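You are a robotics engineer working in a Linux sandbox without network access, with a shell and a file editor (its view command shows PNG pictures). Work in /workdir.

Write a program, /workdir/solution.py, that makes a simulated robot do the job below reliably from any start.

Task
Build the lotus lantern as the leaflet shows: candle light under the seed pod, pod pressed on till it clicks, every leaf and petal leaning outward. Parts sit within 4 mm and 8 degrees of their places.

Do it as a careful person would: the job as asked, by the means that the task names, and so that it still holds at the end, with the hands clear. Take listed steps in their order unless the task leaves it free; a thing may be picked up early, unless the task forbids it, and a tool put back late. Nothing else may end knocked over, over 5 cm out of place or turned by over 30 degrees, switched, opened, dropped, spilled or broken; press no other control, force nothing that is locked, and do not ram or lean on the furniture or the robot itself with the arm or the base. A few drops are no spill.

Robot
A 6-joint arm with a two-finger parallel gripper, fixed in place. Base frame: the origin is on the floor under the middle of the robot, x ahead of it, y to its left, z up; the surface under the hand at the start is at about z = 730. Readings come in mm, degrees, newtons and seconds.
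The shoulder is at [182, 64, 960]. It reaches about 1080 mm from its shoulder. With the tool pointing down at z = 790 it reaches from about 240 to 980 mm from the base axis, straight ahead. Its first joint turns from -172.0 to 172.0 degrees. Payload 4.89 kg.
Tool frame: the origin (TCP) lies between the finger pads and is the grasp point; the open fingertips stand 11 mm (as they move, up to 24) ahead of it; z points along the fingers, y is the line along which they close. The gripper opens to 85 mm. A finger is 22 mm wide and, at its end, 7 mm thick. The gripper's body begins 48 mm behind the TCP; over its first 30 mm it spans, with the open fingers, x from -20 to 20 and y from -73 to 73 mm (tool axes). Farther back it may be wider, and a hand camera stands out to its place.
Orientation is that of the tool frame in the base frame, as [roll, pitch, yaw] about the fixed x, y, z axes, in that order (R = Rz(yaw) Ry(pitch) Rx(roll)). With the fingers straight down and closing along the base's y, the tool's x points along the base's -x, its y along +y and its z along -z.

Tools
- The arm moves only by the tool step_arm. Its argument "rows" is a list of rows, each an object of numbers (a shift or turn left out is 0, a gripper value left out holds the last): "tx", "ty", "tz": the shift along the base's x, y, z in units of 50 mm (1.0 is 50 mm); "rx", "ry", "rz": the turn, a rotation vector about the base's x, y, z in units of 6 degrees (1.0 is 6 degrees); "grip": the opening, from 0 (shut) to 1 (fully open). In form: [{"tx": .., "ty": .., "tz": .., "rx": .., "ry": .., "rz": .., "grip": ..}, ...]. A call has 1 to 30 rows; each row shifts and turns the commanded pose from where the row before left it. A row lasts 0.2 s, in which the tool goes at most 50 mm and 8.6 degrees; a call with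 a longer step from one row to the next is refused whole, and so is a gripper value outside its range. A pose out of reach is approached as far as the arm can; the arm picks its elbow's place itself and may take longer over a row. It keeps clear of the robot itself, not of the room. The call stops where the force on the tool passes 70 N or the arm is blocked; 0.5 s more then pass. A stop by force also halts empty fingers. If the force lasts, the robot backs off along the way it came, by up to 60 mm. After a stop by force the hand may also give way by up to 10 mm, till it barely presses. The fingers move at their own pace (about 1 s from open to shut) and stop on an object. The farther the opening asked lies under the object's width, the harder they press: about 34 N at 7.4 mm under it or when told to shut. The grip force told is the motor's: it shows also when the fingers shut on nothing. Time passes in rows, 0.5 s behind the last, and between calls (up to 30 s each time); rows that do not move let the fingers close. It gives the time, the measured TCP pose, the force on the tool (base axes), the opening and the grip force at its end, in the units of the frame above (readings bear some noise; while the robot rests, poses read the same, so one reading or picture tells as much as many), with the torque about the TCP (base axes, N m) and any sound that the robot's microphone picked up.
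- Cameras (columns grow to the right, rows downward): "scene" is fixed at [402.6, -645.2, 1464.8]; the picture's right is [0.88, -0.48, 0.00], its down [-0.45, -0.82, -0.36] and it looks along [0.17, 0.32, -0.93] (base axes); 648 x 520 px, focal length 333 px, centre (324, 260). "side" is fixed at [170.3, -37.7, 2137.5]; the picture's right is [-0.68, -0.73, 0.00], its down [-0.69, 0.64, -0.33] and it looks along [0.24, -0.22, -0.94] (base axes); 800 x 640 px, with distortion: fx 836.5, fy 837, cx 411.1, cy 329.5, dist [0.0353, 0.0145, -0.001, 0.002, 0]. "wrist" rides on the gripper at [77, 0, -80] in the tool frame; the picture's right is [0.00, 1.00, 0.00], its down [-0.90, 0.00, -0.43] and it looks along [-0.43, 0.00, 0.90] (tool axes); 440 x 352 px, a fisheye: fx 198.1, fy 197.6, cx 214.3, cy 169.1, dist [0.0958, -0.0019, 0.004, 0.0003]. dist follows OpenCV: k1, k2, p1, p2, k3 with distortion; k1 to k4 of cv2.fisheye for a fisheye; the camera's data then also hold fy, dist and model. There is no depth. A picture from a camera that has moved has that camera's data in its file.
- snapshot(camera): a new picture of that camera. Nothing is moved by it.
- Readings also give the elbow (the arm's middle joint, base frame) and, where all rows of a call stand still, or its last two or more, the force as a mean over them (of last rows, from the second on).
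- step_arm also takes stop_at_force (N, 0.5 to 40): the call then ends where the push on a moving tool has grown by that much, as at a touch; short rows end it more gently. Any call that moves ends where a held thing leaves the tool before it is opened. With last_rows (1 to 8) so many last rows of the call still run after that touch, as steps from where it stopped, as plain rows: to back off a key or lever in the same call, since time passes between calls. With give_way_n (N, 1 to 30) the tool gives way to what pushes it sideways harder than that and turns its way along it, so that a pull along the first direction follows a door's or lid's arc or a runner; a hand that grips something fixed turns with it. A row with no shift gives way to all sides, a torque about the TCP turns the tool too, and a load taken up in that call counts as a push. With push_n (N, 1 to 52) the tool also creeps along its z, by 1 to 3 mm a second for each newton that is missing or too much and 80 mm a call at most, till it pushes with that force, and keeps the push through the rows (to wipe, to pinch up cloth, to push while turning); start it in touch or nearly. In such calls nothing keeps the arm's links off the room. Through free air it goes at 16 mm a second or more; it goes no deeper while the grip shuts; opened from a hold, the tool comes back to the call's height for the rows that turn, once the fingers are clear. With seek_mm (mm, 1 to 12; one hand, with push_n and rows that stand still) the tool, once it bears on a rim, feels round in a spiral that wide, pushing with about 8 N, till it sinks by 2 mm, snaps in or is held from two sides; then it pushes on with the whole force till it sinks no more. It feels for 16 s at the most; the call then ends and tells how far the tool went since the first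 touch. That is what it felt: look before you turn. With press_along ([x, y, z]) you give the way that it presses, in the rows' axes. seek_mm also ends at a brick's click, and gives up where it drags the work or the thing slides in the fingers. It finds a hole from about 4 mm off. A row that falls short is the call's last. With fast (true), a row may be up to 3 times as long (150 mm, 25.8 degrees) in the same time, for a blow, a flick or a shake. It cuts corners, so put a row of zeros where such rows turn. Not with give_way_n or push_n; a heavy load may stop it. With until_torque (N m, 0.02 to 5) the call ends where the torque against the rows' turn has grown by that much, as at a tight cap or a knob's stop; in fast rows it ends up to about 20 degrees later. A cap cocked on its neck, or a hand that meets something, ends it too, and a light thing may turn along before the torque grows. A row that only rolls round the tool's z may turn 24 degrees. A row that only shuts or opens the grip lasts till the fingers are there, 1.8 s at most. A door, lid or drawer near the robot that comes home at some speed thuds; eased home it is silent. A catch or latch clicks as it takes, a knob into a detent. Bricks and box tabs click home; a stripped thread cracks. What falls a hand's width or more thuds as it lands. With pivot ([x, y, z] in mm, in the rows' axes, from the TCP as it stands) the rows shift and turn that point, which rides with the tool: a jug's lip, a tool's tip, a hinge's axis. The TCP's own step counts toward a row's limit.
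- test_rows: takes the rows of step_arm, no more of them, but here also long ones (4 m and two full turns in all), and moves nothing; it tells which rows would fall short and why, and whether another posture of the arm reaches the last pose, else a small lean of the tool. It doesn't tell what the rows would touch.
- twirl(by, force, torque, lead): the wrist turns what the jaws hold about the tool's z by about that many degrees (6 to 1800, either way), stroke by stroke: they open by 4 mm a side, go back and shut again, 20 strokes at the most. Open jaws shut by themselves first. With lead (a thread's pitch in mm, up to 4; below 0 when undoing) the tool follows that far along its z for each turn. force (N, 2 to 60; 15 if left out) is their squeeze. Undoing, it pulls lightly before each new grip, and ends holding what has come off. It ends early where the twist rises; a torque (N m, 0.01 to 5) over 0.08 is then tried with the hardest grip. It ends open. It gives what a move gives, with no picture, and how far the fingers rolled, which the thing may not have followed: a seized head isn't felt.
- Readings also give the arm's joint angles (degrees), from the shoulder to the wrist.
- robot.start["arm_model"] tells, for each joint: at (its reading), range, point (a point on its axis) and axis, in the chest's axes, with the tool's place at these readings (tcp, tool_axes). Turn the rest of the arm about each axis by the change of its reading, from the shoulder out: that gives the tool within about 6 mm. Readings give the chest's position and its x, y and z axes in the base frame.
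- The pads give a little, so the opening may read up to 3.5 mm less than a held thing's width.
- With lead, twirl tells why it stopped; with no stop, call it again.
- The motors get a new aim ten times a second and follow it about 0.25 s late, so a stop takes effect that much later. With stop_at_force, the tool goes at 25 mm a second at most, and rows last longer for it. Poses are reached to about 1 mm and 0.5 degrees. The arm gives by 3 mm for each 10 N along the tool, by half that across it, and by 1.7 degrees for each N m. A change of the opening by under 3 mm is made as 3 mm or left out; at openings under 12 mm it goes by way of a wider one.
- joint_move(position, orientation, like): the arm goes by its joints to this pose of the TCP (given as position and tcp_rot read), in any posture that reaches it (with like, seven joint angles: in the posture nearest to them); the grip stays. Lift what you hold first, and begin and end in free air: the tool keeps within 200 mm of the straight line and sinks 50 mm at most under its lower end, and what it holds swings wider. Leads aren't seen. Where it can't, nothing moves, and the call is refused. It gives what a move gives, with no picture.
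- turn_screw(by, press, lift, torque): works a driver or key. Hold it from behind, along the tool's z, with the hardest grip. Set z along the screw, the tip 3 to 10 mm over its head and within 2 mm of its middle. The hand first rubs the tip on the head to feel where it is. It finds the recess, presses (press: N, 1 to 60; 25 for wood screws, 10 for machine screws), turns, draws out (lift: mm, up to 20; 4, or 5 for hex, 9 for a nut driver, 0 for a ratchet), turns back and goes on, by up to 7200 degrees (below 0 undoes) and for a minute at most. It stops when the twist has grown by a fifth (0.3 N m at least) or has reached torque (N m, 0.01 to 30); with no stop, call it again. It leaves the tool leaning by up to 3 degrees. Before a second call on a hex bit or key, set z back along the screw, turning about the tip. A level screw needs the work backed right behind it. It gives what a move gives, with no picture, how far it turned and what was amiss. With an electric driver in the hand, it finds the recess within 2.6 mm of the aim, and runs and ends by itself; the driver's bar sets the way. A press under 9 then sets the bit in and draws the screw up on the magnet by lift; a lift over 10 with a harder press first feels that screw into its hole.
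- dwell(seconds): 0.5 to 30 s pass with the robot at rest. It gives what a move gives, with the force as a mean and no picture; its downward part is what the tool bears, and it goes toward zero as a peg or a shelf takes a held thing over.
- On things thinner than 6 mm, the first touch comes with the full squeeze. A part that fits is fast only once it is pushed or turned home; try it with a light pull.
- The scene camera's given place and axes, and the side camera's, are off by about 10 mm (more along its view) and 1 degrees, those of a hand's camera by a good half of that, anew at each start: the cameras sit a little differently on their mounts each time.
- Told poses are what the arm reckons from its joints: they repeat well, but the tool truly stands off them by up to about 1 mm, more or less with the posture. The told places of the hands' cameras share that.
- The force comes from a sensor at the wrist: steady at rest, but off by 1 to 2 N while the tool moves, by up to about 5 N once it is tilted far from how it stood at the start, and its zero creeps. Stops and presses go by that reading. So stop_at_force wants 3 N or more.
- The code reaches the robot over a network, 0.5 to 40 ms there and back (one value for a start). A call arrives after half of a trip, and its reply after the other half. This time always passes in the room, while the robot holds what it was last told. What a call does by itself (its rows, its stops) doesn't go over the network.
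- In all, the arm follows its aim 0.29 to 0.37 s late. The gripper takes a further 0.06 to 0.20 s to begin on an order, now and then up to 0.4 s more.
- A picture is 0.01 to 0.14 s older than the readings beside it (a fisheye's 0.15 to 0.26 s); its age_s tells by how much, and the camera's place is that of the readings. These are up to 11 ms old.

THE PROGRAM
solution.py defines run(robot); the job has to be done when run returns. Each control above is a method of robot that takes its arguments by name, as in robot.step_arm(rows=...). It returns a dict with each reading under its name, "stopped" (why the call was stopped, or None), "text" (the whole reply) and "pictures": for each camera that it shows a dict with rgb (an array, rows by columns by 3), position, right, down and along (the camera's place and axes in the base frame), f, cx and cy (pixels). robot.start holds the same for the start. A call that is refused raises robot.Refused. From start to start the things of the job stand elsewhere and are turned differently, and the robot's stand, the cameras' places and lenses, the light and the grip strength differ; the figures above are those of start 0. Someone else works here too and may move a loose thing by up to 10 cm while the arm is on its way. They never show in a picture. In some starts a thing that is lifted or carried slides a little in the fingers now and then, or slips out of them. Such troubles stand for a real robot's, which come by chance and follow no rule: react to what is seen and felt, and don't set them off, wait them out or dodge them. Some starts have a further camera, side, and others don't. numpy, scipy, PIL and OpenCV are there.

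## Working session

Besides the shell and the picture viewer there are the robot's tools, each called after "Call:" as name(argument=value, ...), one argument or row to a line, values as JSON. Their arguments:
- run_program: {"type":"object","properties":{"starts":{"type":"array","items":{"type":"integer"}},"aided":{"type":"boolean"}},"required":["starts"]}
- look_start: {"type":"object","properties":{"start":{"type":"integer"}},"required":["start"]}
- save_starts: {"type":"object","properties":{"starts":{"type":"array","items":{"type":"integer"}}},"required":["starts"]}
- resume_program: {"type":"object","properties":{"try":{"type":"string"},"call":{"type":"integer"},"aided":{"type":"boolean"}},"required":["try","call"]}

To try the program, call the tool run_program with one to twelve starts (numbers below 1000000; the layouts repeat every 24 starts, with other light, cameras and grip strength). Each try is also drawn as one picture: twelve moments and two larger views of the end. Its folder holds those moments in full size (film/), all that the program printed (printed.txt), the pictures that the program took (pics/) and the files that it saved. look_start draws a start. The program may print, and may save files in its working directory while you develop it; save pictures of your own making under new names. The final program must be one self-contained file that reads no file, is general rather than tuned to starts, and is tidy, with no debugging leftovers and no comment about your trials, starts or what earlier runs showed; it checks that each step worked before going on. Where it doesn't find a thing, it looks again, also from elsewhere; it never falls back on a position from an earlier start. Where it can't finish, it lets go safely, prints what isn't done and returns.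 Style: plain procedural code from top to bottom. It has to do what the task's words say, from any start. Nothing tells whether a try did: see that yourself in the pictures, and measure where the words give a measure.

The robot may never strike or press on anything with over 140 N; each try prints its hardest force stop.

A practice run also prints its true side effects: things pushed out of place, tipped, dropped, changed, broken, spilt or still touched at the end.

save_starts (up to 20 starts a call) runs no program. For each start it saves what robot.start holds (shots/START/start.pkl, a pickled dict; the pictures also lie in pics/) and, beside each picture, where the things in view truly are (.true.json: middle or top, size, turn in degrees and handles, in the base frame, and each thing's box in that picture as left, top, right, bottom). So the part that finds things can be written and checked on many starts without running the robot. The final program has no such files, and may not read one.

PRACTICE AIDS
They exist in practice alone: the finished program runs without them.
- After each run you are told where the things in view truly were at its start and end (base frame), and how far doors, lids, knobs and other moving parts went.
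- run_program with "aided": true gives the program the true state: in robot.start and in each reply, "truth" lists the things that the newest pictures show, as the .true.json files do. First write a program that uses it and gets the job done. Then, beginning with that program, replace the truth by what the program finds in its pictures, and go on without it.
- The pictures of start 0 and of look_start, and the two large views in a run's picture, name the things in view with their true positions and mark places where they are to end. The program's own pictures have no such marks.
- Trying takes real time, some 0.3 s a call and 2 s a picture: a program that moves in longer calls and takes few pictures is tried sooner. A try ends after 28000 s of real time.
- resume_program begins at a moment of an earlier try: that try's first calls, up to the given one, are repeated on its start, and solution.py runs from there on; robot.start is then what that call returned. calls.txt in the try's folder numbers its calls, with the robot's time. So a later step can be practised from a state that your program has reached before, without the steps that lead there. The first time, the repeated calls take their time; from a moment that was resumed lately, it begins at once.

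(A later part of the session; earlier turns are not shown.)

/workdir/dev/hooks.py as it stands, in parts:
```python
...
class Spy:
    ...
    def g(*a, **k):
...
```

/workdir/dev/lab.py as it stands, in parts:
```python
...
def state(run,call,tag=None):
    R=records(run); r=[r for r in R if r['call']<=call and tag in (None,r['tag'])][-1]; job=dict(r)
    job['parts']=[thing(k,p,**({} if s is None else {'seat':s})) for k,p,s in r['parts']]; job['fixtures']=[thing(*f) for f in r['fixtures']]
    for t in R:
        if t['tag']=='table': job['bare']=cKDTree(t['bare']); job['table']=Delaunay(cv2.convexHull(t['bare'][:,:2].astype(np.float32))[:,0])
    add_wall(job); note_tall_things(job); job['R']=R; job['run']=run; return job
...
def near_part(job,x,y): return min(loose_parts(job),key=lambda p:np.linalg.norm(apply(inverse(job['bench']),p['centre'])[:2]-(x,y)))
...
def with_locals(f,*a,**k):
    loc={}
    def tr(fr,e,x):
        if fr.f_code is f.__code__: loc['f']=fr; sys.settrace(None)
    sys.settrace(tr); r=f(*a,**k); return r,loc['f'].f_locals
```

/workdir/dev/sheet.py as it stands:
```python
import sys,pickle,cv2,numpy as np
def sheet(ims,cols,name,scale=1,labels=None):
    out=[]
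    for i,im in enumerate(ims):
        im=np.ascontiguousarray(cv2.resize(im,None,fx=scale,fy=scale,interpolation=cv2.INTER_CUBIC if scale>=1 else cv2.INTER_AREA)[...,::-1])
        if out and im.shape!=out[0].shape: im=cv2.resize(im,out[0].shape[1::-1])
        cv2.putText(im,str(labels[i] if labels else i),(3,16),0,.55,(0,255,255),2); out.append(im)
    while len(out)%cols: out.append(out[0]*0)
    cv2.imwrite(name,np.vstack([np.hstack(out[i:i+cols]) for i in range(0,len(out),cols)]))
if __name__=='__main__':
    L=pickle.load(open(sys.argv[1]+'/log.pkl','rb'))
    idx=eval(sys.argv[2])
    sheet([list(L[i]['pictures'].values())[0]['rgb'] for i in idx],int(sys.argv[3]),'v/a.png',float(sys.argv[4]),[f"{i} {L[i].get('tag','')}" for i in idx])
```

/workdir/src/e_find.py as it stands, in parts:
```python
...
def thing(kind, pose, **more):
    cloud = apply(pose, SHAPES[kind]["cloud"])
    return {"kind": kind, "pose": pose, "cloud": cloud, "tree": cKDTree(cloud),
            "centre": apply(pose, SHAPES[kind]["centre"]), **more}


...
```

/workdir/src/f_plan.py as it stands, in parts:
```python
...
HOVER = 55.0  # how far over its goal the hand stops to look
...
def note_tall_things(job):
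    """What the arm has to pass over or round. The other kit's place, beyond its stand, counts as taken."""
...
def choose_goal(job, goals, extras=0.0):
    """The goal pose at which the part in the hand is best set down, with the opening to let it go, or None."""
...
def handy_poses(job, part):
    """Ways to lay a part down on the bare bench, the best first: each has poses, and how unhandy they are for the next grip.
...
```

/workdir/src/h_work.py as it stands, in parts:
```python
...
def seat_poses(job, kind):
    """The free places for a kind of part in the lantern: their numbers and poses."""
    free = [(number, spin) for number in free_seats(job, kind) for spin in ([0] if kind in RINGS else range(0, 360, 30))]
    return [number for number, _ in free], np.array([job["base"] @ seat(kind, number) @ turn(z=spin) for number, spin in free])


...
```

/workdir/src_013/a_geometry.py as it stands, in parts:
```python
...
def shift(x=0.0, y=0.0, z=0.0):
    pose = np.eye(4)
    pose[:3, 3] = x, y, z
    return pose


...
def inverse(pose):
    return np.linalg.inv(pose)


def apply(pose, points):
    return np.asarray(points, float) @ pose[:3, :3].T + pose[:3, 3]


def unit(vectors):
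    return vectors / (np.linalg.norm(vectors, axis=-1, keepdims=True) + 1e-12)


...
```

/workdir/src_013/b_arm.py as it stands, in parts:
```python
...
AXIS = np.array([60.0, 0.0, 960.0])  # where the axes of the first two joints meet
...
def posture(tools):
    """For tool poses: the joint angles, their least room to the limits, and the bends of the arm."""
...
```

```bash
cd /workdir && grep -h "ROUTE\|out of reach" runs/015_*/out.txt | cut -c1-150 | head -20; cat > dev/t53.py <<'EOF'
from lab import *
for run,c in (('015_start266',902),('015_start275',274)):
    job=state(run,c,'load'); t=[r for r in job['R'] if r['tag']=='task' and r['call']<=c][-1]; p=near_part(job,*apply(inverse(job['bench']),thing(*t['part'])['centre'])[:2]); job['parts']=[q for q in job['parts'] if q is not p]; note_tall_things(job)
    if t['plan']['purpose']=='fit':
        N,G=seat_poses(job,p['kind']); g=G[choose_goal(job,G,2-2*(G[:,:3,0]@unit((job['base'][:3,3]-AXIS)*(1,1,0)))**4)[0]]
    else:
        G,e=handy_poses(job,p)[0]; g=G[choose_goal(job,G,e)[0]]
    P,l=with_locals(route,job,shift(z=HOVER)@g@inverse(job['load'][1])); print(run,len(P),l['best'][0])
    for k in list(range(0,len(P),4))+[13,14,15]:
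        a,r,b=posture(P[k]); print(k+1,P[k][:3,3].round(),a.round(),'%.0f'%r,b[1:].round().tolist())
EOF
python3 dev/t53.py
```

```text
1164 1736  !!  ["out of reach, approached as far as the arm can: row 4 (row 4: the arm would meet the robot's body; s"] [0.9, 0.3, 0.4] 85.0
1371 2039  !!  ["out of reach, approached as far as the arm can: row 4 (row 4: the arm would meet the robot's body; s"] [1.6, 0.6, 0.7] 84.6
1373 2040  !!  ["out of reach, approached as far as the arm can: row 1 (row 1: the arm would meet the robot's body; s"] [0.7, 1.3, 1.0] 84.6
1436 2158  !!  ["out of reach, approached as far as the arm can: row 4 (row 4: the arm would meet the robot's body; s"] [1.9, 0.8, 0.6] 84.6
1470 2205  !!  ["out of reach, approached as far as the arm can: row 4 (row 4: the arm would meet the robot's body; s"] [1.3, 0.0, 0.5] 84.6
1472 2206  !!  ["out of reach, approached as far as the arm can: row 1 (row 1: the arm would meet the robot's body; s"] [1.5, 0.2, 0.9] 84.6
1556 2381  !!  ["out of reach, approached as far as the arm can: row 4 (row 4: the arm would meet the robot's body; s"] [0.5, 0.7, -0.2] 85.0
1590 2428  !!  ["out of reach, approached as far as the arm can: row 4 (row 4: the arm would meet the robot's body; s"] [1.3, 0.3, 1.0] 85.0
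1592 2429  !!  ["out of reach, approached as far as the arm can: row 1 (row 1: the arm would meet the robot's body; s"] [1.2, 0.1, 1.3] 85.0
 903 1350   !!  ['out of reach, approached as far as the arm can: row 15 (row 15: joint 3 at its end (1 is at the shou'] [0.3, -0.1, 0.9] 54.8
 904 1351   !!  ['out of reach, approached as far as the arm can: row 3 (row 3: joint 3 at its end (1 is at the should'] [0.0, -0.7, 0.6] 54.8
 275  382   !!  ["out of reach, approached as far as the arm can: row 15 (row 15: the arm would meet the robot's body;"] [-0.2, 0.3, -0.6] 54.8
 277  384   !!  ["out of reach, approached as far as the arm can: row 1 (row 1: the arm would meet the robot's body; s"] [-0.3, 0.5, -0.6] 70.5
 278  385   !!  ["out of reach, approached as far as the arm can: row 1 (row 1: the arm would meet the robot's body; s"] [-0.1, 0.3, -0.6] 85.3
 280  386   !!  ["out of reach, approached as far as the arm can: row 1 (row 1: the arm would meet the robot's body; s"] [-0.3, 0.2, -0.8] 85.3
 282  387   !!  ["out of reach, approached as far as the arm can: row 1 (row 1: the arm would meet the robot's body; s"] [-0.1, 0.3, -0.8] 85.3
1175 1680  !!  ["out of reach, approached as far as the arm can: row 1 (row 1: the arm would meet the robot's body; s"] [-0.3, 0.5, -0.4] 85.3
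1234 1766  !!  ["out of reach, approached as far as the arm can: row 2 (row 2: the arm would meet the robot's body; s"] [0.5, 0.6, -1.0] 85.3
1236 1767  !!  ["out of reach, approached as far as the arm can: row 1 (row 1: the arm would meet the robot's body; s"] [0.2, 0.4, -1.2] 85.3
1254 1789  !!  ["out of reach, approached as far as the arm can: row 2 (row 2: the arm would meet the robot's body; s"] [-0.8, 1.1, -0.8] 85.3
015_start266 15 150.0
1 [960. -72. 838.] [-10.  66.  34. 106. 103.  61.] 28 [[824.0, -131.0, 1063.0], [846.0, 2.0, 1063.0], [944.0, -15.0, 1073.0]]
5 [874. -94. 898.] [-14.  52.  50. 101.  96.  52.] 44 [[756.0, -176.0, 1141.0], [789.0, -46.0, 1141.0], [886.0, -70.0, 1139.0]]
9 [ 740. -175.  898.] [-26.  44.  63.  88.  88.  30.] 57 [[660.0, -297.0, 1159.0], [720.0, -177.0, 1159.0], [805.0, -219.0, 1127.0]]
13 [ 674. -325.  898.] [-40.  59.  36.  56.  88.   6.] 30 [[640.0, -481.0, 1149.0], [725.0, -378.0, 1149.0], [785.0, -428.0, 1087.0]]
14 [ 664. -368.  898.] [-43.  70.  15.  41.  89.   1.] 9 [[641.0, -535.0, 1142.0], [732.0, -436.0, 1142.0], [785.0, -485.0, 1073.0]]
15 [ 678. -377.  882.] [-42.  78.   0.  34.  89.   1.] -12 [[655.0, -544.0, 1126.0], [745.0, -445.0, 1126.0], [798.0, -494.0, 1057.0]]Traceback (most recent call last):
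  File "/workdir/dev/t53.py", line 10, in <module>
    a,r,b=posture(P[k]); print(k+1,P[k][:3,3].round(),a.round(),'%.0f'%r,b[1:].round().tolist())
                  ~^^^
IndexError: list index out of range
```

```bash
cd /workdir; ls; wc -l src/*.py; cat src/a_geometry.py src/b_arm.py
```

```text
__pycache__
dev
pics
runs
shots
solution.py
src
src_011
src_013
start0
v
   105 src/a_geometry.py
    98 src/b_arm.py
   189 src/c_shapes.py
   162 src/d_vision.py
   329 src/e_find.py
   453 src/f_plan.py
   288 src/g_look.py
   354 src/h_work.py
  1978 total
"""Builds the lotus lantern: candle light, seed pod, four leaves, eight pink and six white petals.

Lengths are mm, angles degrees, forces N. A pose is a 4 x 4 matrix in the robot's base frame.
"""
import cv2
import numpy as np
from scipy.interpolate import CubicSpline
from scipy.spatial import Delaunay, cKDTree
from scipy.spatial.transform import Rotation

UP = np.array([0.0, 0.0, 1.0])


# ---------------------------------------------------------------- poses

def shift(x=0.0, y=0.0, z=0.0):
    pose = np.eye(4)
    pose[:3, 3] = x, y, z
    return pose


def turn(x=0.0, y=0.0, z=0.0):
    """The turn about a rotation vector."""
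    pose = np.eye(4)
    pose[:3, :3] = cv2.Rodrigues(np.radians([float(x), float(y), float(z)]))[0]
    return pose


def inverse(pose):
    return np.linalg.inv(pose)


def apply(pose, points):
    return np.asarray(points, float) @ pose[:3, :3].T + pose[:3, 3]


def unit(vectors):
    return vectors / (np.linalg.norm(vectors, axis=-1, keepdims=True) + 1e-12)


def heading(vector):
    return np.degrees(np.arctan2(vector[1], vector[0]))


def turn_between(a, b):
    return np.degrees(cv2.Rodrigues(b[:3, :3] @ a[:3, :3].T)[0][:, 0])


def about(point, motion):
    """The motion, with its turn made about a point."""
    return shift(*point) @ motion @ shift(*-np.asarray(point, float))


def gap(a, b, points):
    """How far apart two poses put the same points, at the most."""
    return np.linalg.norm(apply(a, points) - apply(b, points), axis=-1).max()


def circle(radius, z, count):
    angle = np.arange(count) * 2 * np.pi / count
    return np.c_[radius * np.cos(angle), radius * np.sin(angle), np.full(count, float(z))]


def grid(*axes):
    return np.stack(np.meshgrid(*axes, indexing="ij"), -1).reshape(-1, len(axes)).astype(float)


# ---------------------------------------------------------------- cameras

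def make_view(picture):
    """A picture with its camera's pose; the camera's x is right, y down and z along the view."""
    pose = shift(*picture["position"])
    pose[:3, :3] = Rotation.from_matrix(np.c_[picture["right"], picture["down"], picture["along"]]).as_matrix()
    return {"rgb": np.asarray(picture["rgb"]), "pose": pose, "dist": picture.get("dist"),
            "fisheye": picture.get("model") == "fisheye",
            "focal": (float(picture["f"]), float(picture.get("fy", picture["f"]))),
            "centre": (float(picture["cx"]), float(picture["cy"]))}


def project(view, points, pose=None):
    """Pixels (column, row) of points in the base frame."""
    pose = (view["pose"] if pose is None else pose).astype(points.dtype)
    x, y, depth = pose[:3, :3].T @ (points.reshape(-1, 3).T - pose[:3, 3:])
    radius, k = np.sqrt(x * x + y * y) + 1e-6, view["dist"]
    if view["fisheye"]:
        angle = np.arctan2(radius, depth)
        a2 = angle * angle
        scale = angle * (1 + a2 * (k[0] + a2 * (k[1] + a2 * (k[2] + a2 * k[3])))) / radius
    else:
        scale = 1 / np.maximum(depth, 1.0)
        if k is not None:
            r2 = np.minimum((radius * scale) ** 2, 2.0)
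            scale = scale * (1 + r2 * (k[0] + r2 * (k[1] + r2 * k[4])))
    pixels = [flat * scale * focal + centre for flat, focal, centre in zip((x, y), view["focal"], view["centre"])]
    return np.stack(pixels, -1).reshape(points.shape[:-1] + (2,))


def sample(image, pixels):
    """The image's values at pixels, zero outside it."""
    flat = np.clip(pixels.reshape(-1, 2), -9, 9999).astype(np.float32)
    count = len(flat)
    padded = np.zeros((-(-count // 512) * 512 or 512, 2), np.float32)
    padded[:count] = flat
    values = cv2.remap(image, padded.reshape(-1, 512, 2), None, cv2.INTER_LINEAR)
    return values.reshape((-1,) + image.shape[2:])[:count].reshape(pixels.shape[:-1] + image.shape[2:])


# ---------------------------------------------------------------- arm

AXIS = np.array([60.0, 0.0, 960.0])  # where the axes of the first two joints meet
UPPER_ARM, FOREARM, SIDESTEP, WRIST, HAND = 425.0, 392.2, 134.0, 100.0, 242.0
JOINT_LOW = np.array([-165.0, -60.0, 6.0, -60.0, 20.0, -177.0])
JOINT_HIGH = np.array([165.0, 105.0, 150.0, 195.0, 160.0, 177.0])


def posture(tools):
    """For tool poses: the joint angles, their least room to the limits, and the bends of the arm."""
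    along, centre = tools[..., :3, 2], tools[..., :3, 3] - HAND * tools[..., :3, 2] - AXIS
    spread = np.hypot(centre[..., 0], centre[..., 1])
    q1 = np.arctan2(centre[..., 1], centre[..., 0]) - np.arcsin(SIDESTEP / np.maximum(spread, SIDESTEP))
    out = np.stack([np.cos(q1), np.sin(q1), 0 * q1], -1)
    side = np.cross(UP, out)
    link = unit(np.cross(along, side))
    wrist = centre - WRIST * link
    far, high = (wrist * out).sum(-1), wrist[..., 2]
    q3 = np.arccos(np.clip((far ** 2 + high ** 2 - UPPER_ARM ** 2 - FOREARM ** 2) / (2 * UPPER_ARM * FOREARM), -1, 1))
    q2 = np.arctan2(far, high) - np.arctan2(FOREARM * np.sin(q3), UPPER_ARM + FOREARM * np.cos(q3))
    q4 = q2 + q3 + np.arctan2(link[..., 2], (link * out).sum(-1))
    q5 = np.arccos(np.clip((along * side).sum(-1), -1, 1))
    q6 = np.arctan2((link * tools[..., :3, 1]).sum(-1), -(link * tools[..., :3, 0]).sum(-1))
    angles = np.degrees(np.stack([q1, q2, q3, q4, q5, q6], -1))
    room = np.minimum(np.minimum(angles - JOINT_LOW, JOINT_HIGH - angles).min(-1), (spread - 230) / 5)
    room = room - np.maximum(np.hypot(far, high) - UPPER_ARM - FOREARM, 0)
    elbow = UPPER_ARM * (out * np.sin(q2)[..., None] + UP * np.cos(q2)[..., None])
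    return angles, room, np.stack([elbow, wrist - SIDESTEP * side, wrist, centre], -2) + AXIS


def take_reading(job, reply):
    tool = shift(*reply["position"])
    tool[:3, :3] = Rotation.from_euler("xyz", reply["tcp_rot"], degrees=True).as_matrix()
    job.update(tool=tool, width=reply["gripper_width"], text=reply.get("text", ""),
               force=np.array(reply.get("mean force", reply["contact_force"]), float))


def send(job, poses, opening=None, rest=0, **options):
    """Moves through the poses, a row each. Tells whether all rows were carried out."""
    poses = list(poses)
    poses += [poses[-1] if poses else job["aim"]] * rest
    for first in range(0, len(poses), 30):
        aims, rows = [job["aim"]] + poses[first:first + 30], []
        for last, pose in zip(aims, aims[1:]):
            step = np.r_[(pose - last)[:3, 3] / 50, turn_between(last, pose) / 6]
            rows.append(dict(zip(("tx", "ty", "tz", "rx", "ry", "rz"), np.round(step, 6).tolist())))
        if opening is not None:
            rows[0]["grip"] = float(np.clip(opening / 85, 0, 1))
        try:
            reply = job["robot"].step_arm(rows=rows, **options)
        except job["robot"].Refused:
            return False
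        job["aim"] = aims[-1]
        take_reading(job, reply)
        if reply["stopped"] or "out of reach" in reply["text"] or gap(job["aim"], job["tool"], circle(50, 0, 3)) > 25:
            job["aim"] = job["tool"]
            return False
    return True


def line(start, goal, step=30.0, swing=7.5):
    """Poses along the straight way to the goal."""
    way, twist = goal[:3, 3] - start[:3, 3], turn_between(start, goal)
    count = int(max(1, np.ceil(np.linalg.norm(way) / step), np.ceil(np.linalg.norm(twist) / swing)))
    return [shift(*way * k / count) @ about(start[:3, 3], turn(*twist * k / count)) @ start
            for k in range(1, count + 1)]


def sweep(start, goal, bow):
    """Poses along a way that bows to one side; the hand spins the way round that the wrist's last joint allows."""
    ends = []
    for pose in (start, goal):
        axis = np.cross(-UP, pose[:3, 2])
        lean = unit(axis) * np.degrees(np.arctan2(np.linalg.norm(axis), -pose[2, 2]))
        facing = heading((turn(*-lean) @ pose)[:3, 0])
        angles = posture(pose)[0]
        facing += 360 * np.round((angles[0] + 180 - angles[5] - facing) / 360)
        ends.append(np.r_[pose[:3, 3], lean, facing])
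    change = ends[1] - ends[0]
    count = int(max(1, np.ceil(np.linalg.norm(change[:3]) * np.hypot(1, np.pi * bow) / 46),
                    np.ceil(np.linalg.norm(change[3:]) / 8.2)))
    while True:
        values = np.linspace(*ends, count + 1)
        values[:, :3] += np.outer(bow * np.sin(np.linspace(0, np.pi, count + 1)), np.cross(UP, change[:3]))
        poses = [shift(*v[:3]) @ turn(*v[3:6]) @ turn(z=v[6]) @ turn(x=180) for v in values]
        if max(np.linalg.norm(turn_between(a, b)) for a, b in zip(poses, poses[1:])) < 8.5:
            return np.array(poses)
        count += 1


def move(job, goal, step=30.0, **options):
    return send(job, line(job["aim"], goal, step), **options)


def set_grip(job, opening):
    return send(job, [], opening=opening, rest=1)
```

```bash
cd /workdir; cat src/h_work.py
```

```text
# ---------------------------------------------------------------- handling parts

GUARD = 7.0  # a push that ends a careful move
# Where to try, in turn, when a part doesn't go in: outward and sideways, in steps.
SEARCH = np.array([(0, 0), (1, 0), (-1, 0), (0, 1), (0, -1)])


def holding(job):
    return job["width"] > 4


def lower(job, goal, slow):
    """Moves to the goal, carefully for the last stretch. Tells whether it got there."""
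    way = (job["aim"] - goal)[:3, 3]
    if np.linalg.norm(way) > slow and not move(job, shift(*slow * unit(way)) @ goal, 14):
        return False
    return move(job, goal, 2.5, stop_at_force=GUARD) or np.linalg.norm((job["tool"] - goal)[:3, 3]) < 2.5


def let_go(job, opening, way=UP):
    """Opens the fingers and draws them away from the part."""
    set_grip(job, opening)
    job["load"], way = None, way_off(job["aim"], way)
    clear = shift(*20 * way) @ job["aim"]
    send(job, line(job["aim"], clear, 5) + line(clear, shift(*(HOVER - 20) * way) @ clear, 14), rest=2)


def approach(job, part, plan):
    """Brings the hand over a part and looks once more. Gives the tool's pose at the part, or None if that has gone."""
    way = UP if plan["purpose"] == "push" else way_off(plan["tool"], plan["way"])
    if not travel(job, shift(*HOVER * way) @ plan["tool"], plan["opening"]):
        return None
    seen = second_look(job, [look(job)], part, prior=np.diag([1.5, 1.5, 30, 30, 30, 1]))
    if seen["quality"] < 0.3:
        return plan["tool"] if seen["shown"] < 0.3 else None
    return shift(*seen["centre"] - part["centre"]) @ plan["tool"]


def push(job, tool, path):
    """Sets the shut fingertips down beside a part, just clear of what is under them, and moves them along a path."""
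    move(job, shift(z=14) @ tool, 14, rest=3)
    zero = job["force"]
    for height in (11, 8, 5.5, 3.5, 2, 1, 0):
        move(job, shift(z=height) @ tool, rest=2)
        load = job["force"][2] - zero[2]
        if load > 1.5:
            height += load / 3
            break
    if height < 4:
        send(job, [shift(*stop + height * UP) @ tool for stop in path], stop_at_force=GUARD - 2)
        move(job, shift(*path[-2] - path[-1]) @ job["aim"])
    move(job, shift(z=HOVER) @ job["aim"], 10, rest=2)


def take(job, part, plan, tool):
    """Picks a part up. Tells whether the hand holds it well enough for the purpose."""
    fitting, way = plan["purpose"] == "fit", plan["way"]
    if lower(job, tool, 16):
        set_grip(job, 0)
        if abs(job["width"] - plan["width"]) < (3.5 if fitting else 0.25 * plan["width"]):
            job["load"] = part["kind"], inverse(job["tool"]) @ tool @ plan["held"]
            free = move(job, shift(*18 * way) @ tool, 3, stop_at_force=GUARD + 3)
            if free and move(job, shift(*HOVER * way) @ tool, 14, rest=2):
                if holding(job) and (see_load(job, look(job)) > 0.4 or not fitting or part["kind"] not in RINGS):
                    job["parts"] = [other for other in job["parts"] if other is not part]
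                    note_tall_things(job)
                    return True
            if holding(job):
                lower(job, shift(*2 * way) @ tool, 40)
    let_go(job, plan["opening"], way)
    return False


def put_down(job, part):
    """Lays the held part on a free spot of the bench, or else back where it was."""
    kind, held = job["load"]
    goal, opening = part["pose"], job["width"] + 10
    for goals, extras in handy_poses(job, part):
        choice = choose_goal(job, goals, extras)
        if choice:
            goal, opening = goals[choice[0]], choice[1]
            break
    if travel(job, shift(z=HOVER) @ goal @ inverse(held)):
        known = see_load(job, look(job), 0.15) > 0.4
        cloud = SHAPES[kind]["cloud"]
        lowest = np.vstack([apply(job["aim"] @ job["load"][1], cloud), finger_ends(job["aim"], np.array(job["width"]))])[:, 2].min()
        lower(job, shift(z=apply(goal, cloud)[:, 2].min() + 1.5 - lowest) @ job["aim"], 10 if known else 35)
    if holding(job):
        job["parts"].append(thing(kind, job["tool"] @ job["load"][1]))
        note_tall_things(job)
    let_go(job, opening)


def seat_poses(job, kind):
    """The free places for a kind of part in the lantern: their numbers and poses."""
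    free = [(number, spin) for number in free_seats(job, kind) for spin in ([0] if kind in RINGS else range(0, 360, 30))]
    return [number for number, _ in free], np.array([job["base"] @ seat(kind, number) @ turn(z=spin) for number, spin in free])


def held_back(job, way, zero):
    """Whether something holds the part back when the hand takes it a little that way."""
    start = job["aim"]
    for step in np.arange(1.0, 4.6, 0.7):
        move(job, shift(*step * way) @ start, rest=2)
        if (zero - job["force"]) @ way > 1.2:
            return move(job, start)
    move(job, start)
    return False


def press_home(job, kind, home):
    """Feels the held part down into its place, step by step. Tells whether it is all the way in."""
    depth = DEPTHS[kind]
    move(job, shift(z=depth + 2.5) @ home, 4, rest=3)
    zero, height, aside = job["force"], depth + 2.0, np.zeros(2)
    while True:
        left, force = job["tool"][2, 3] - home[2, 3], job["force"] - zero
        clicked = kind == "pod" and ("snap" in job["text"] or "click" in job["text"])
        at_mouth, on_the_way, at_bottom = (7, 30, 30) if kind == "pod" else (3, 12, 5)
        if clicked or force[2] > (at_mouth if left > depth - 4 else on_the_way if left > 1.5 else at_bottom):
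            break
        if left < -7 or height < -25 or not holding(job):
            return False
        height -= 2.6 if 4 < left < depth - 4 and force[2] < 4 else 1.3
        aside += 0.08 * np.clip(force[:2], -6, 6) * (np.abs(force[:2]) > 1.5)
        move(job, shift(*aside, height) @ home, rest=2)
    move(job, shift(z=max(force[2] - 2, 0) / 3.5) @ job["aim"])
    if clicked or left > 3.5 or kind == "candle":
        return clicked or left < 3.5
    return held_back(job, UP if kind == "pod" else 0.5 * UP + (job["tool"] @ job["load"][1])[:3, 1], zero)


def insert(job, goal):
    """Brings the held part to its place, looking before each try. Tells whether it is home."""
    kind, place = job["load"][0], inverse(job["base"]) @ goal

    def tool_at(height, x=0.0, y=0.0):
        return shift(z=height) @ job["base"] @ place @ shift(x, y) @ inverse(job["load"][1])

    for _ in range(3):
        if not travel(job, tool_at(HOVER)):
            return False
        view = look(job)
        if kind in RINGS and see_load(job, view, 0.22) < 0.3:
            return False
        if track_base(job, [view]):
            break
        if not find_base_again(job):
            return False
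    for x, y in SEARCH * (2.2 if kind in RINGS else 1.2):
        over = tool_at(DEPTHS[kind] + 7)
        if arm_room(job, over) < 0 or not move(job, over, 10, rest=2):
            return False
        view = look(job)
        if kind in RINGS or x or y:
            see_load(job, view, 0.36 if kind == "white" else 0.15)
        track_base(job, [view])
        if press_home(job, kind, tool_at(0, x, y)):
            return True
        if not holding(job):
            return False
        move(job, shift(z=over[2, 3] - job["aim"][2, 3]) @ job["aim"], 4)
    return False


def fit_load(job, part):
    """Puts the held part in a free place of the lantern, or else back on the bench. Tells whether it is in."""
    kind = part["kind"]
    numbers, goals = seat_poses(job, kind)
    # The places in line with the arm are the hardest to get at, so they are filled first.
    choice = choose_goal(job, goals, 2 - 2 * (goals[:, :3, 0] @ unit((job["base"][:3, 3] - AXIS) * (1, 1, 0))) ** 4)
    if choice and insert(job, goals[choice[0]]):
        let_go(job, choice[1])
        job["parts"] += lantern(job, [(kind, numbers[choice[0]])])
        note_tall_things(job)
        return True
    if choice:
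        job["tried"].append(goals[choice[0]] @ inverse(job["load"][1]))
        move(job, shift(z=40) @ job["aim"], 8)
    if holding(job):
        put_down(job, part)
    job["load"] = None
    return False


def check_lantern(job):
    """Looks the lantern over; parts that are seen not to be in their places count as loose. Tells whether all are right."""
    middle = job["base"][:3, 3] + 60 * UP
    views = look_around(job, middle, 5, 0.6, 230)
    if not track_base(job, views):
        find_base_again(job)
    parts, right = loose_parts(job), True
    for part in job["parts"]:
        if "seat" in part:
            seen = second_look(job, views, part, prior=np.diag([2, 2, 2, 1.5, 1.5, 1.5]))
            plain = seen["quality"] > (0.7 if part["kind"] == "candle" else 0.3)
            if seen["shown"] < 0.35 or (plain and sits_right(job, seen, part["seat"])):
                parts.append(part)
            else:
                parts, right = parts + [seen] * (seen["quality"] > 0.3), False
    job["parts"] = parts
    if not right or len(parts) < sum(COUNTS.values()):
        update_parts(job, views, middle, (240, 240))
    return right


# ---------------------------------------------------------------- the job

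PATIENCE = 80  # how often parts may be handled without ending in the lantern


def in_the_way(job, part):
    """Whether a loose part lies where the finished lantern would cover it or make it hard to get at."""
    if "in the way" not in part:
        away = np.linalg.norm(part["cloud"][:, :2] - job["base"][:2, 3], axis=1).min()
        part["in the way"] = away < 135 or np.linalg.norm(part["centre"] - AXIS) > 1020
        if 135 <= away < 230:
            finished = lantern(job, [(kind, number) for kind in RINGS for number in range(COUNTS[kind])])
            plan = choose_carry(job, part, fixed_things(job) + finished)
            part["in the way"] = not plan or plan["cost"] > 5
    return part["in the way"]


def choose_hold(job, part, its_turn):
    """The way to take a part: to fit it straight away if that goes well enough, else to lay it ready. None if neither goes."""
    around = everything(job, part)
    direct = its_turn and next(ways_out(job, part, around), None) is UP
    fit = choose_grip(job, part, "fit", seat_poses(job, part["kind"])[1], around, UP) if direct else None
    if fit and fit["cost"] < EASY:
        return fit
    carry = choose_carry(job, part, around)
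    return fit if fit and (not carry or fit["cost"] < carry["cost"] + 4) else carry


def neighbours(job, part, lifted):
    """The parts that lie close to a part or hinder its best grip: loose ones, and seated ones of the kind to be lifted."""
    alone = dict(job, parts=[each for each in job["parts"] if "seat" in each and each["kind"] != lifted])
    note_tall_things(alone)
    plan, found = choose_carry(alone, part, everything(alone)), []
    for other in job["parts"]:
        room = other["tree"].query(part["cloud"][::5])[0].min() - (8 if "seat" in other else 25)
        if plan:
            alone["tall"] = cKDTree(other["cloud"] * (other["cloud"][:, 2:] > TABLE + 25))
            room = min(room, hand_gap(plan["tool"], plan["opening"], other["cloud"]), arm_room(alone, plan["tool"]))
        if other is not part and ("seat" not in other or other["kind"] == lifted):
            found += [other] * bool(room < ROOM or covered(part["cloud"], [other], UP))
    return sorted(found, key=lambda other: "seat" in other)


def with_neighbours(job, group, lifted):
    """The parts of a group, and after them their neighbours."""
    yield from group
    known = [id(part) for part in group]
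    for other in (other for part in group for other in neighbours(job, part, lifted)):
        if id(other) not in known:
            known.append(id(other))
            yield other


def next_task(job, kind):
    """The part to handle next and the plan for it, or None: first what is in the way, then the step's own parts.

    Where none of them is easy to take, their neighbours are cleared away, then a push is tried, and last a poor grip.
    """
    loose = sorted(loose_parts(job), key=lambda part: np.linalg.norm(part["centre"] - job["focus"]))
    clutter = [part for part in loose if kind in RINGS and in_the_way(job, part)]
    for group in (clutter, [part for part in loose if part["kind"] == kind]):
        tasks = []
        for part in with_neighbours(job, group, kind if group is clutter else None):
            its_turn = part["kind"] == kind and (group is not clutter or all(other is part for other in clutter))
            plan = choose_hold(job, part, its_turn)
            if plan and plan["cost"] < EASY + 1 + (plan["purpose"] == "fit") + 0.7 * job["pushes"]:
                return part, plan
            tasks.append((part, plan))
        poor, pushes = [task for task in tasks if task[1]], []
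        for part, _ in tasks:
            plan = choose_push(job, part, everything(job, part))
            if plan and plan["gain"] > 0.3:
                return part, plan
            pushes += [(part, plan)] * bool(plan)
        if poor:
            return min(poor, key=lambda task: task[1]["cost"])
        if pushes and (job["pushes"] < 8 or group is not clutter):
            return max(pushes, key=lambda task: task[1]["gain"])
        for part in group:
            part["in the way"] = False
    return None


def do_task(job, part, plan):
    """Carries a plan out; unless the part went into the lantern, looks where it ended."""
    centre, pushing = SHAPES[part["kind"]]["centre"], plan["purpose"] == "push"
    job["pushes"] = (job["pushes"] + 1) * pushing
    tool, place = approach(job, part, plan), part["centre"]
    taken = tool is not None and not pushing and take(job, part, plan, tool)
    if tool is not None and pushing:
        push(job, tool, plan["path"])
        job["tried"].append(part["pose"])
        place = apply(plan["end"], centre)
    elif taken:
        if plan["purpose"] == "carry":
            put_down(job, part)
        elif fit_load(job, part):
            return
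        place = apply(job["tool"] @ plan["held"], centre)
        place[2] = TABLE + (60 if np.linalg.norm(place[:2] - job["base"][:2, 3]) < 120 else 10)
    job["tried"].append(plan["tool"])
    inspect(job, place)
    if taken and plan["purpose"] == "fit":
        check_lantern(job)


def build(job):
    """Works through the leaflet's steps, checking the lantern after each. Tells whether it is finished."""
    checked, surveys, expected = [], 0, sum(COUNTS.values())
    for _ in range(200):
        steps = [kind for kind in COUNTS if free_seats(job, kind) or kind not in checked]
        if not steps:
            return True
        if len(job["tried"]) > PATIENCE:
            break
        if not free_seats(job, steps[0]):
            checked += steps[:1] * check_lantern(job)
            continue
        task = next_task(job, steps[0]) if len(job["parts"]) >= expected else None
        if task is None:
            surveys += 1
            if surveys > 9:
                break
            survey(job, 60 * (surveys % 3))
        expected = len(job["parts"])
        if task and job["fresh"] and np.linalg.norm(task[0]["centre"] - job["focus"]) < 60:
            job["fresh"] = False
            do_task(job, *task)
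        elif task:
            inspect(job, task[0]["centre"])
    return False


def run(robot):
    job = {"robot": robot, "load": None, "fixtures": [], "parts": [], "tried": [], "pushes": 0, "fresh": False,
           "floor": HIGH_FLOOR, "tall": cKDTree(np.zeros((1, 3)))}
    take_reading(job, robot.start)
    job["aim"], job["focus"] = job["tool"], job["tool"][:3, 3]
    job["eye"] = inverse(job["tool"]) @ make_view(robot.start["pictures"]["wrist"])["pose"]
    if not get_bearings(job):
        print("Not done: the lantern's base wasn't found.")
    elif build(job):
        print("The lantern is built.")
    else:
        missing = [f"{len(free_seats(job, kind))} {kind}" for kind in COUNTS if free_seats(job, kind)]
        print("Not done. Parts still to be fitted:", ", ".join(missing))
```

```bash
cd /workdir; cat src/g_look.py
```

```text
# ---------------------------------------------------------------- getting about

HAND_BALLS = np.vstack([grid([0], [-47, -24, 0, 24, 47], [8, -14], [16]), grid([0], [-56, -20, 20, 56], [-40, -70], [24]),
                        (0, 0, -115, 56), np.r_[CAMERA_BALLS[0], 34]])
AIR = 14.0  # the least room for moves through the air
LOW_FLOOR, HIGH_FLOOR = TABLE + 48, TABLE + 112  # the hand keeps above these: when it knows the bench, and when not


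def air_room(job, tools):
    """How far the hand and its load stay from everything at these tool poses."""
    balls = HAND_BALLS
    if job["load"]:
        cloud = apply(job["load"][1], SHAPES[job["load"][0]]["cloud"][::25])
        balls = np.vstack([balls, np.c_[cloud, np.full(len(cloud), 4.0)]])
    centres = apply_all(tools, balls[:, :3])
    away = np.minimum(job["tall"].query(centres, distance_upper_bound=75)[0], centres[..., 2] - job["floor"])
    return (away - balls[:, 3]).min(-1)


def raised(pose, level):
    """The pose lifted to a level, and drawn toward the middle of the arm's range where it has to be."""
    pose = shift(z=max(level - pose[2, 3], 0)) @ pose
    outward = (posture(pose)[2][-1] - AXIS) * (1, 1, 0)
    for _ in range(12):
        if posture(pose)[1] < 1:
            pose = shift(*8 * np.sign(550 - np.linalg.norm(outward)) * unit(outward)) @ pose
    return pose


def route(job, goal):
    """A low and clear way to the goal: up, across and down. A load is kept over the bench and beside the lantern."""
    start, best = job["aim"], (np.inf, None)
    for rise in range(0, 361, 30):
        ends = [raised(pose, min(start[2, 3], goal[2, 3]) + rise) for pose in (start, goal)]
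        for bow in (0, 0.2, -0.2, 0.45, -0.45):
            if rise + 100 * abs(bow) >= best[0]:
                break
            tools = sweep(*ends, bow)
            cost = rise + 100 * abs(bow) + 100 * max(AIR - air_room(job, tools).min(), 0)
            cost += 300 * max(1 - arm_room(job, tools).min(), 0)
            if job["load"]:
                cost += 20 * np.sum(np.linalg.norm(tools[:, :2, 3] - job["base"][:2, 3], axis=1) < 140)
                cost += 60 * np.sum(job["table"].find_simplex(tools[:, :2, 3]) < 0)
            best = min(best, (cost, tools), key=lambda each: each[0])
    tools = best[1]
    up, down = line(start, tools[0], 40), line(tools[-1], goal, 35)
    return up * (not np.allclose(start, tools[0])) + list(tools[1:]) + down * (not np.allclose(goal, tools[-1]))


def travel(job, goal, opening=None):
    return send(job, route(job, goal), opening, rest=2)


# ---------------------------------------------------------------- looking

def look(job):
    """A wrist picture. The arm rests in free air for it, so its reading also corrects the reckoned aim."""
    aim, tool = job["aim"], job["tool"]
    job["aim"] = nudge(aim, aim[:3, 3], 0.4 * np.r_[(tool - aim)[:3, 3], turn_between(aim, tool)])
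    view = make_view(job["robot"].snapshot(camera="wrist")["pictures"]["wrist"])
    view.update(tool=tool, width=job["width"])
    mount(job, view)
    return read_colours(job, view) if "wood" in job else view


def viewing_pose(job, point, direction, distance, facing):
    """A free pose from which the wrist camera sees a point from about that direction and distance."""
    spin, down, aside, farther, swerve = grid(np.arange(0, 360, 20), [2, 14, 24], [-22, 0, 22], [1, 1.15, 1.4, 1.7, 2.2],
                                              [0, 0.3, -0.3, 0.7, 1.2]).T
    toward = unit(unit(direction) + np.outer(swerve, unit((AXIS - point) * (1, 1, 0))))
    level = motions(np.outer(spin + (facing or heading(job["aim"][:3, 0])), np.eye(6)[5])) @ turn(x=180)
    sight = unit(np.c_[-np.tan(np.radians(down)), np.tan(np.radians(aside)), np.ones(len(spin))])
    sight = np.einsum("nij,nj->ni", level[:, :3, :3], sight)
    lean = np.degrees(np.arccos(np.clip(-(sight * toward).sum(1), -1, 1)))
    steps = np.c_[point + toward * distance * farther[:, None], unit(np.cross(toward, sight)) * lean[:, None]]
    tools = motions(steps) @ level @ shift(*-job["eye"][:3, 3])
    angles, room, _ = posture(tools)
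    costs = 6 * np.abs(swerve) + 6 * farther + (lean / 30) ** 2 + 99 * (room < ROOM + 3)
    if facing is None:
        costs += np.abs(angles[:, 5] - posture(job["aim"])[0][5]) / 70 + np.hypot(down - 14, aside) / 60
    else:
        costs += np.minimum(spin, 360 - spin) / 25 + np.hypot(down - 14, aside) / 15
    order = np.argsort(costs)
    for chunk in np.split(order, [20, 100, 400, 1200]):
        free = (arm_room(job, tools[chunk]) > ROOM + 3) & (air_room(job, tools[chunk]) > AIR)
        if free.any():
            return tools[chunk[free.argmax()]]
    return job["aim"]


def look_at(job, point, direction, distance, facing=None):
    travel(job, viewing_pose(job, point, direction, distance, facing), None if job["load"] else 85)
    return look(job)


def look_around(job, point, count, slant, distance):
    """Pictures of a point from several sides."""
    sides = apply(turn(z=heading((job["aim"] @ job["eye"])[:3, 3] - point)), circle(slant, 1, count))
    return [look_at(job, point, side, distance) for side in sides]


def find_base(job):
    """Finds the base and fits the wrist camera's mounting to it. Gives the far and the near pictures, or None."""
    told = job["eye"]
    first = [make_view(picture) for name, picture in job["robot"].start["pictures"].items() if name != "side"]
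    for place in 2 * spot_base(first, job["tool"][:3, 3], 900, 3):
        facing, job["eye"] = heading(AXIS - place), told
        far = [look_at(job, place, apply(turn(z=facing), (0.25, 0, 1)), 435, facing)]
        place = spot_base(far, place, 240, 1)[0]
        for side in (-150, 150):
            far.append(look_at(job, place + apply(turn(z=facing), (0, side, 0)), apply(turn(z=facing), (0.25, 0, 1)), 435, facing))
        near = [look_at(job, place + 45 * UP, apply(turn(z=facing), (x, y, 1)), 205, facing + spin - 15)
                for spin, x, y in ((-120, 0, 0), (-40, 0, 0.4), (0, 0.45, 0), (40, 0, -0.4), (120, 0, 0))]
        if calibrate(job, near, first_base(job, near, place)) > 0.4:
            measure_wood(job, near)
            return [[read_colours(job, mount(job, view)) for view in views] for views in (far, near)]
    return None


def look_over_bench(job, stagger=0.0):
    """Pictures of the whole work place, from above anything that may stand there."""
    job["floor"], bench = HIGH_FLOOR, job["bench"]
    rows = (-200, (-330, -110, 110, 330)), (-30, (360, 180, -180, -360)), (130, (-330, -110, 110, 330))
    views = [look_at(job, apply(bench, (x - stagger, y - stagger, 0)), UP - 0.25 * bench[:3, 0], 300, heading(-bench[:3, 0]))
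             for x, ys in rows for y in ys]
    job["floor"] = LOW_FLOOR
    return views


def get_bearings(job):
    """Finds the base, the leaflets, the racks and the parts. Tells whether the base is there."""
    found = find_base(job)
    if not found:
        return False
    far, near = found
    find_bench(job, far)
    note_tall_things(job)
    views = near + look_over_bench(job)
    calibrate(job, [view for view in far + views if unit((view["pose"] - job["base"])[:3, 3])[2] > 0.68])
    for view in far + views:
        mount(job, view)
    find_fixtures(job, far + views)
    find_table(job, far + views)
    update_parts(job, views, apply(job["bench"], (-30, -40, 0)), (370, 500))
    return True


def loose_parts(job):
    return [part for part in job["parts"] if "seat" not in part]


def second_look(job, views, part, **options):
    """The part as fitted to new pictures, with its merit there and the share of it that nothing hides."""
    shape = SHAPES[part["kind"]]
    others = tree_near(everything(job, part), part["centre"], 130)
    pose, quality = refine(job, views, part["kind"], part["pose"], others, **options)
    shown = np.mean([unhidden(view, apply(part["pose"], shape["hulls"][0][::5]), others) for view in views])
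    merit = quality + likeness(views, shape, pose[None])[0] - oddness(shape, pose[None], job["base"])[0]
    return thing(part["kind"], pose, quality=quality, merit=merit, shown=shown)


def free_seats(job, kind):
    taken = [part.get("seat") for part in job["parts"] if part["kind"] == kind]
    return [number for number in range(COUNTS[kind]) if number not in taken]


def sits_right(job, part, number):
    """Whether a part is within the allowed distance and angle of a place in the lantern."""
    off = inverse(job["base"] @ seat(part["kind"], number)) @ part["pose"]
    outward = part["kind"] not in RINGS or off[0, 0] > 0.9
    return outward and np.linalg.norm(apply(off, 12 * UP) - 12 * UP) < 3.8 and off[2, 2] > np.cos(np.radians(7.8))


def track_rack(job, views, rack):
    """A rack as it stands in new pictures; it is loose, and may have been moved."""
    kind, level = rack["kind"], np.diag([.5, .5, 99, 99, 99, 1])
    views, others = best_views(views, rack["centre"], 6), tree_near(job["parts"], rack["centre"], 200)
    pose, quality = refine(job, views, kind, rack["pose"], others, prior=level)
    if quality < 0.45:
        poses = level_poses(rack["pose"], np.arange(-42, 43, 6), np.arange(-42, 43, 6), np.arange(-15, 16, 3))
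        poses, _ = search(views, SHAPES[kind], poses, (2, 2, 0, 0, 0, 1), 3)
        pose, quality = refine(job, views, kind, poses[0], others, prior=level)
    return thing(kind, pose) if quality >= 0.45 else rack


def update_parts(job, views, middle, half):
    """Brings the racks and the list of parts up to date for a rectangle about a place on the bench."""
    job["fixtures"][4:] = [track_rack(job, views, rack) if rack["tree"].query(middle)[0] < 0.7 * half[1] else rack
                           for rack in job["fixtures"][4:]]
    sure, doubted = [], []
    for part in job["parts"]:
        offset = np.abs((part["centre"] - middle) @ job["bench"][:3, :2])
        if "seat" in part or (offset > np.subtract(half, 45)).any():
            sure.append(part)
            continue
        near, aside = best_views(views, part["centre"], 6), offset.max() > 20
        seen = second_look(job, near, part)
        if seen["merit"] > SURE - 0.1:
            (sure if seen["merit"] > (SURE if aside else SURE + 0.25) else doubted).append(seen)
        elif seen["shown"] < 0.5 or (aside and likeness(near, SHAPES[part["kind"]], part["pose"][None])[0] > 0.1):
            doubted.append(part)
    parts = find_parts(job, views, sure, middle, half, SURE)
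    for part in doubted:
        same = [other["centre"] for other in parts if other["kind"] == part["kind"]]
        if len(same) < COUNTS[part["kind"]] and all(np.linalg.norm(part["centre"] - centre) > 25 for centre in same):
            parts.append(part)
    job["parts"] = find_parts(job, views, parts, middle, half, LIKELY)
    for part in loose_parts(job):
        for number in free_seats(job, part["kind"]):
            if part["kind"] != "pod" and sits_right(job, part, number):
                part["seat"] = number
    set_base(job, job["base"])


def inspect(job, point):
    update_parts(job, look_around(job, point, 3, 0.42, 180), point, (160, 160))
    job["focus"], job["fresh"] = point, True


def survey(job, stagger):
    update_parts(job, look_over_bench(job, stagger), apply(job["bench"], (-40, -60, 0)), (460, 620))
    if len(job["parts"]) < sum(COUNTS.values()):
        middle = job["base"][:3, 3] + 50 * UP
        update_parts(job, look_around(job, middle, 5, 0.7, 230), middle, (200, 200))


def set_base(job, base):
    """Notes the base's pose; the parts that sit in it go with it."""
    seated = [(part["kind"], part["seat"]) for part in job["parts"] if "seat" in part]
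    job["base"] = base if base[:3, 0] @ job["base"][:3, 0] > 0 else base @ turn(z=180)
    job["parts"] = loose_parts(job) + lantern(job, seated)
    note_tall_things(job)


def track_base(job, views):
    """Fits the base's place and turn to the socket rims that still show. Tells whether it is seen there."""
    base, held, moved = job["base"], np.diag([1, 1, 999, 999, 999, 2.0]), np.zeros(6)
    load = [thing(job["load"][0], job["tool"] @ job["load"][1])] if job["load"] else []
    others = tree_near(job["parts"] + load, base[:3, 3] + 80 * UP, 190)
    shown = np.concatenate([unhidden(view, apply(base, SOCKET_EDGES[0]), others) for view in views])
    for reach in (3.0, 2.0, 1.5, 1.5):
        points, rates, misses, weights = (np.concatenate(each) for each in zip(*[rim_edges(view, base, reach) for view in views]))
        step = solve(motion_rows(points, rates, base[:3, 3]), misses, weights * shown, 0.3 * reach, held, -held @ moved)
        base, moved = nudge(base, base[:3, 3], step), moved + step
    quality = np.sum(weights * shown * (np.abs(misses) < 0.7)) / max(shown.sum(), 30)
    if quality > 0.3:
        set_base(job, base)
    return quality > 0.3


def find_base_again(job):
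    views, base = look_around(job, job["base"][:3, 3] + 45 * UP, 3, 0.25, 240), job["base"]
    if track_base(job, views):
        return True
    for view in views:
        set_base(job, guess_base(view, base[:3, 3], 105))
        if track_base(job, views):
            return True
        set_base(job, base)
    return False


def see_load(job, view, margin=0.0):
    """Fits the held part's pose in the hand to a picture, if that beats the known pose by the margin. Gives the quality.

    A white petal's rim is too vague to tell its distance from the camera, so that is left as it is.
    """
    (kind, held), tool = job["load"], view["tool"]
    shape, known = SHAPES[kind], tool @ held
    others, pivot = tree_near(job["parts"], known[:3, 3], 130), apply(held, shape["grip"])
    blind = np.r_[unit(pivot - job["eye"][:3, 3]), 0, 0, 0] * (kind == "white")
    prior = np.vstack([np.diag([1.2, 2, 1.2] + ([0.6, 0.3, 0.6] if kind in RINGS else [5, 2, 5])), 10 * blind])
    prior = prior @ np.kron(np.eye(2), tool[:3, :3].T)
    kept = refine(job, [view], kind, known, others, (1.5,), 8 * prior)[1]
    fits = [refine(job, [view], kind, known, others, prior=prior)]
    if kind in RINGS and fits[0][1] < 0.9:
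        steps = grid(np.arange(-9, 10, 3), [0], np.arange(-4, 9, 4), [-12, 0, 12], np.arange(-40, 41, 8), [-12, 0, 12])
        steps -= np.outer(steps @ blind, blind)
        poses = tool @ about(pivot, motions(steps)) @ held
        scores = likeness([view], shape, poses) - 0.002 * np.linalg.norm(steps * (3, 3, 5, 1, 1, 1), axis=1)
        starts = {*np.argsort(-scores)[:5], *[(scores + (steps[:, 4] == pitch)).argmax() for pitch in (-16, -8, 0, 8, 16)]}
        fits += [refine(job, [view], kind, poses[start], others, (5.0, 4.0, 3.0, 2.0, 1.5, 1.5), 0.6 * prior) for start in starts]
    pose, quality = max(fits, key=lambda fit: fit[1] - 0.2 * np.tanh(gap(fit[0], known, shape["hulls"][-1]) / 8))
    if quality > 0.4 and (not margin or quality > kept + margin):
        job["load"] = kind, inverse(tool) @ pose
    return max(quality, kept)
```

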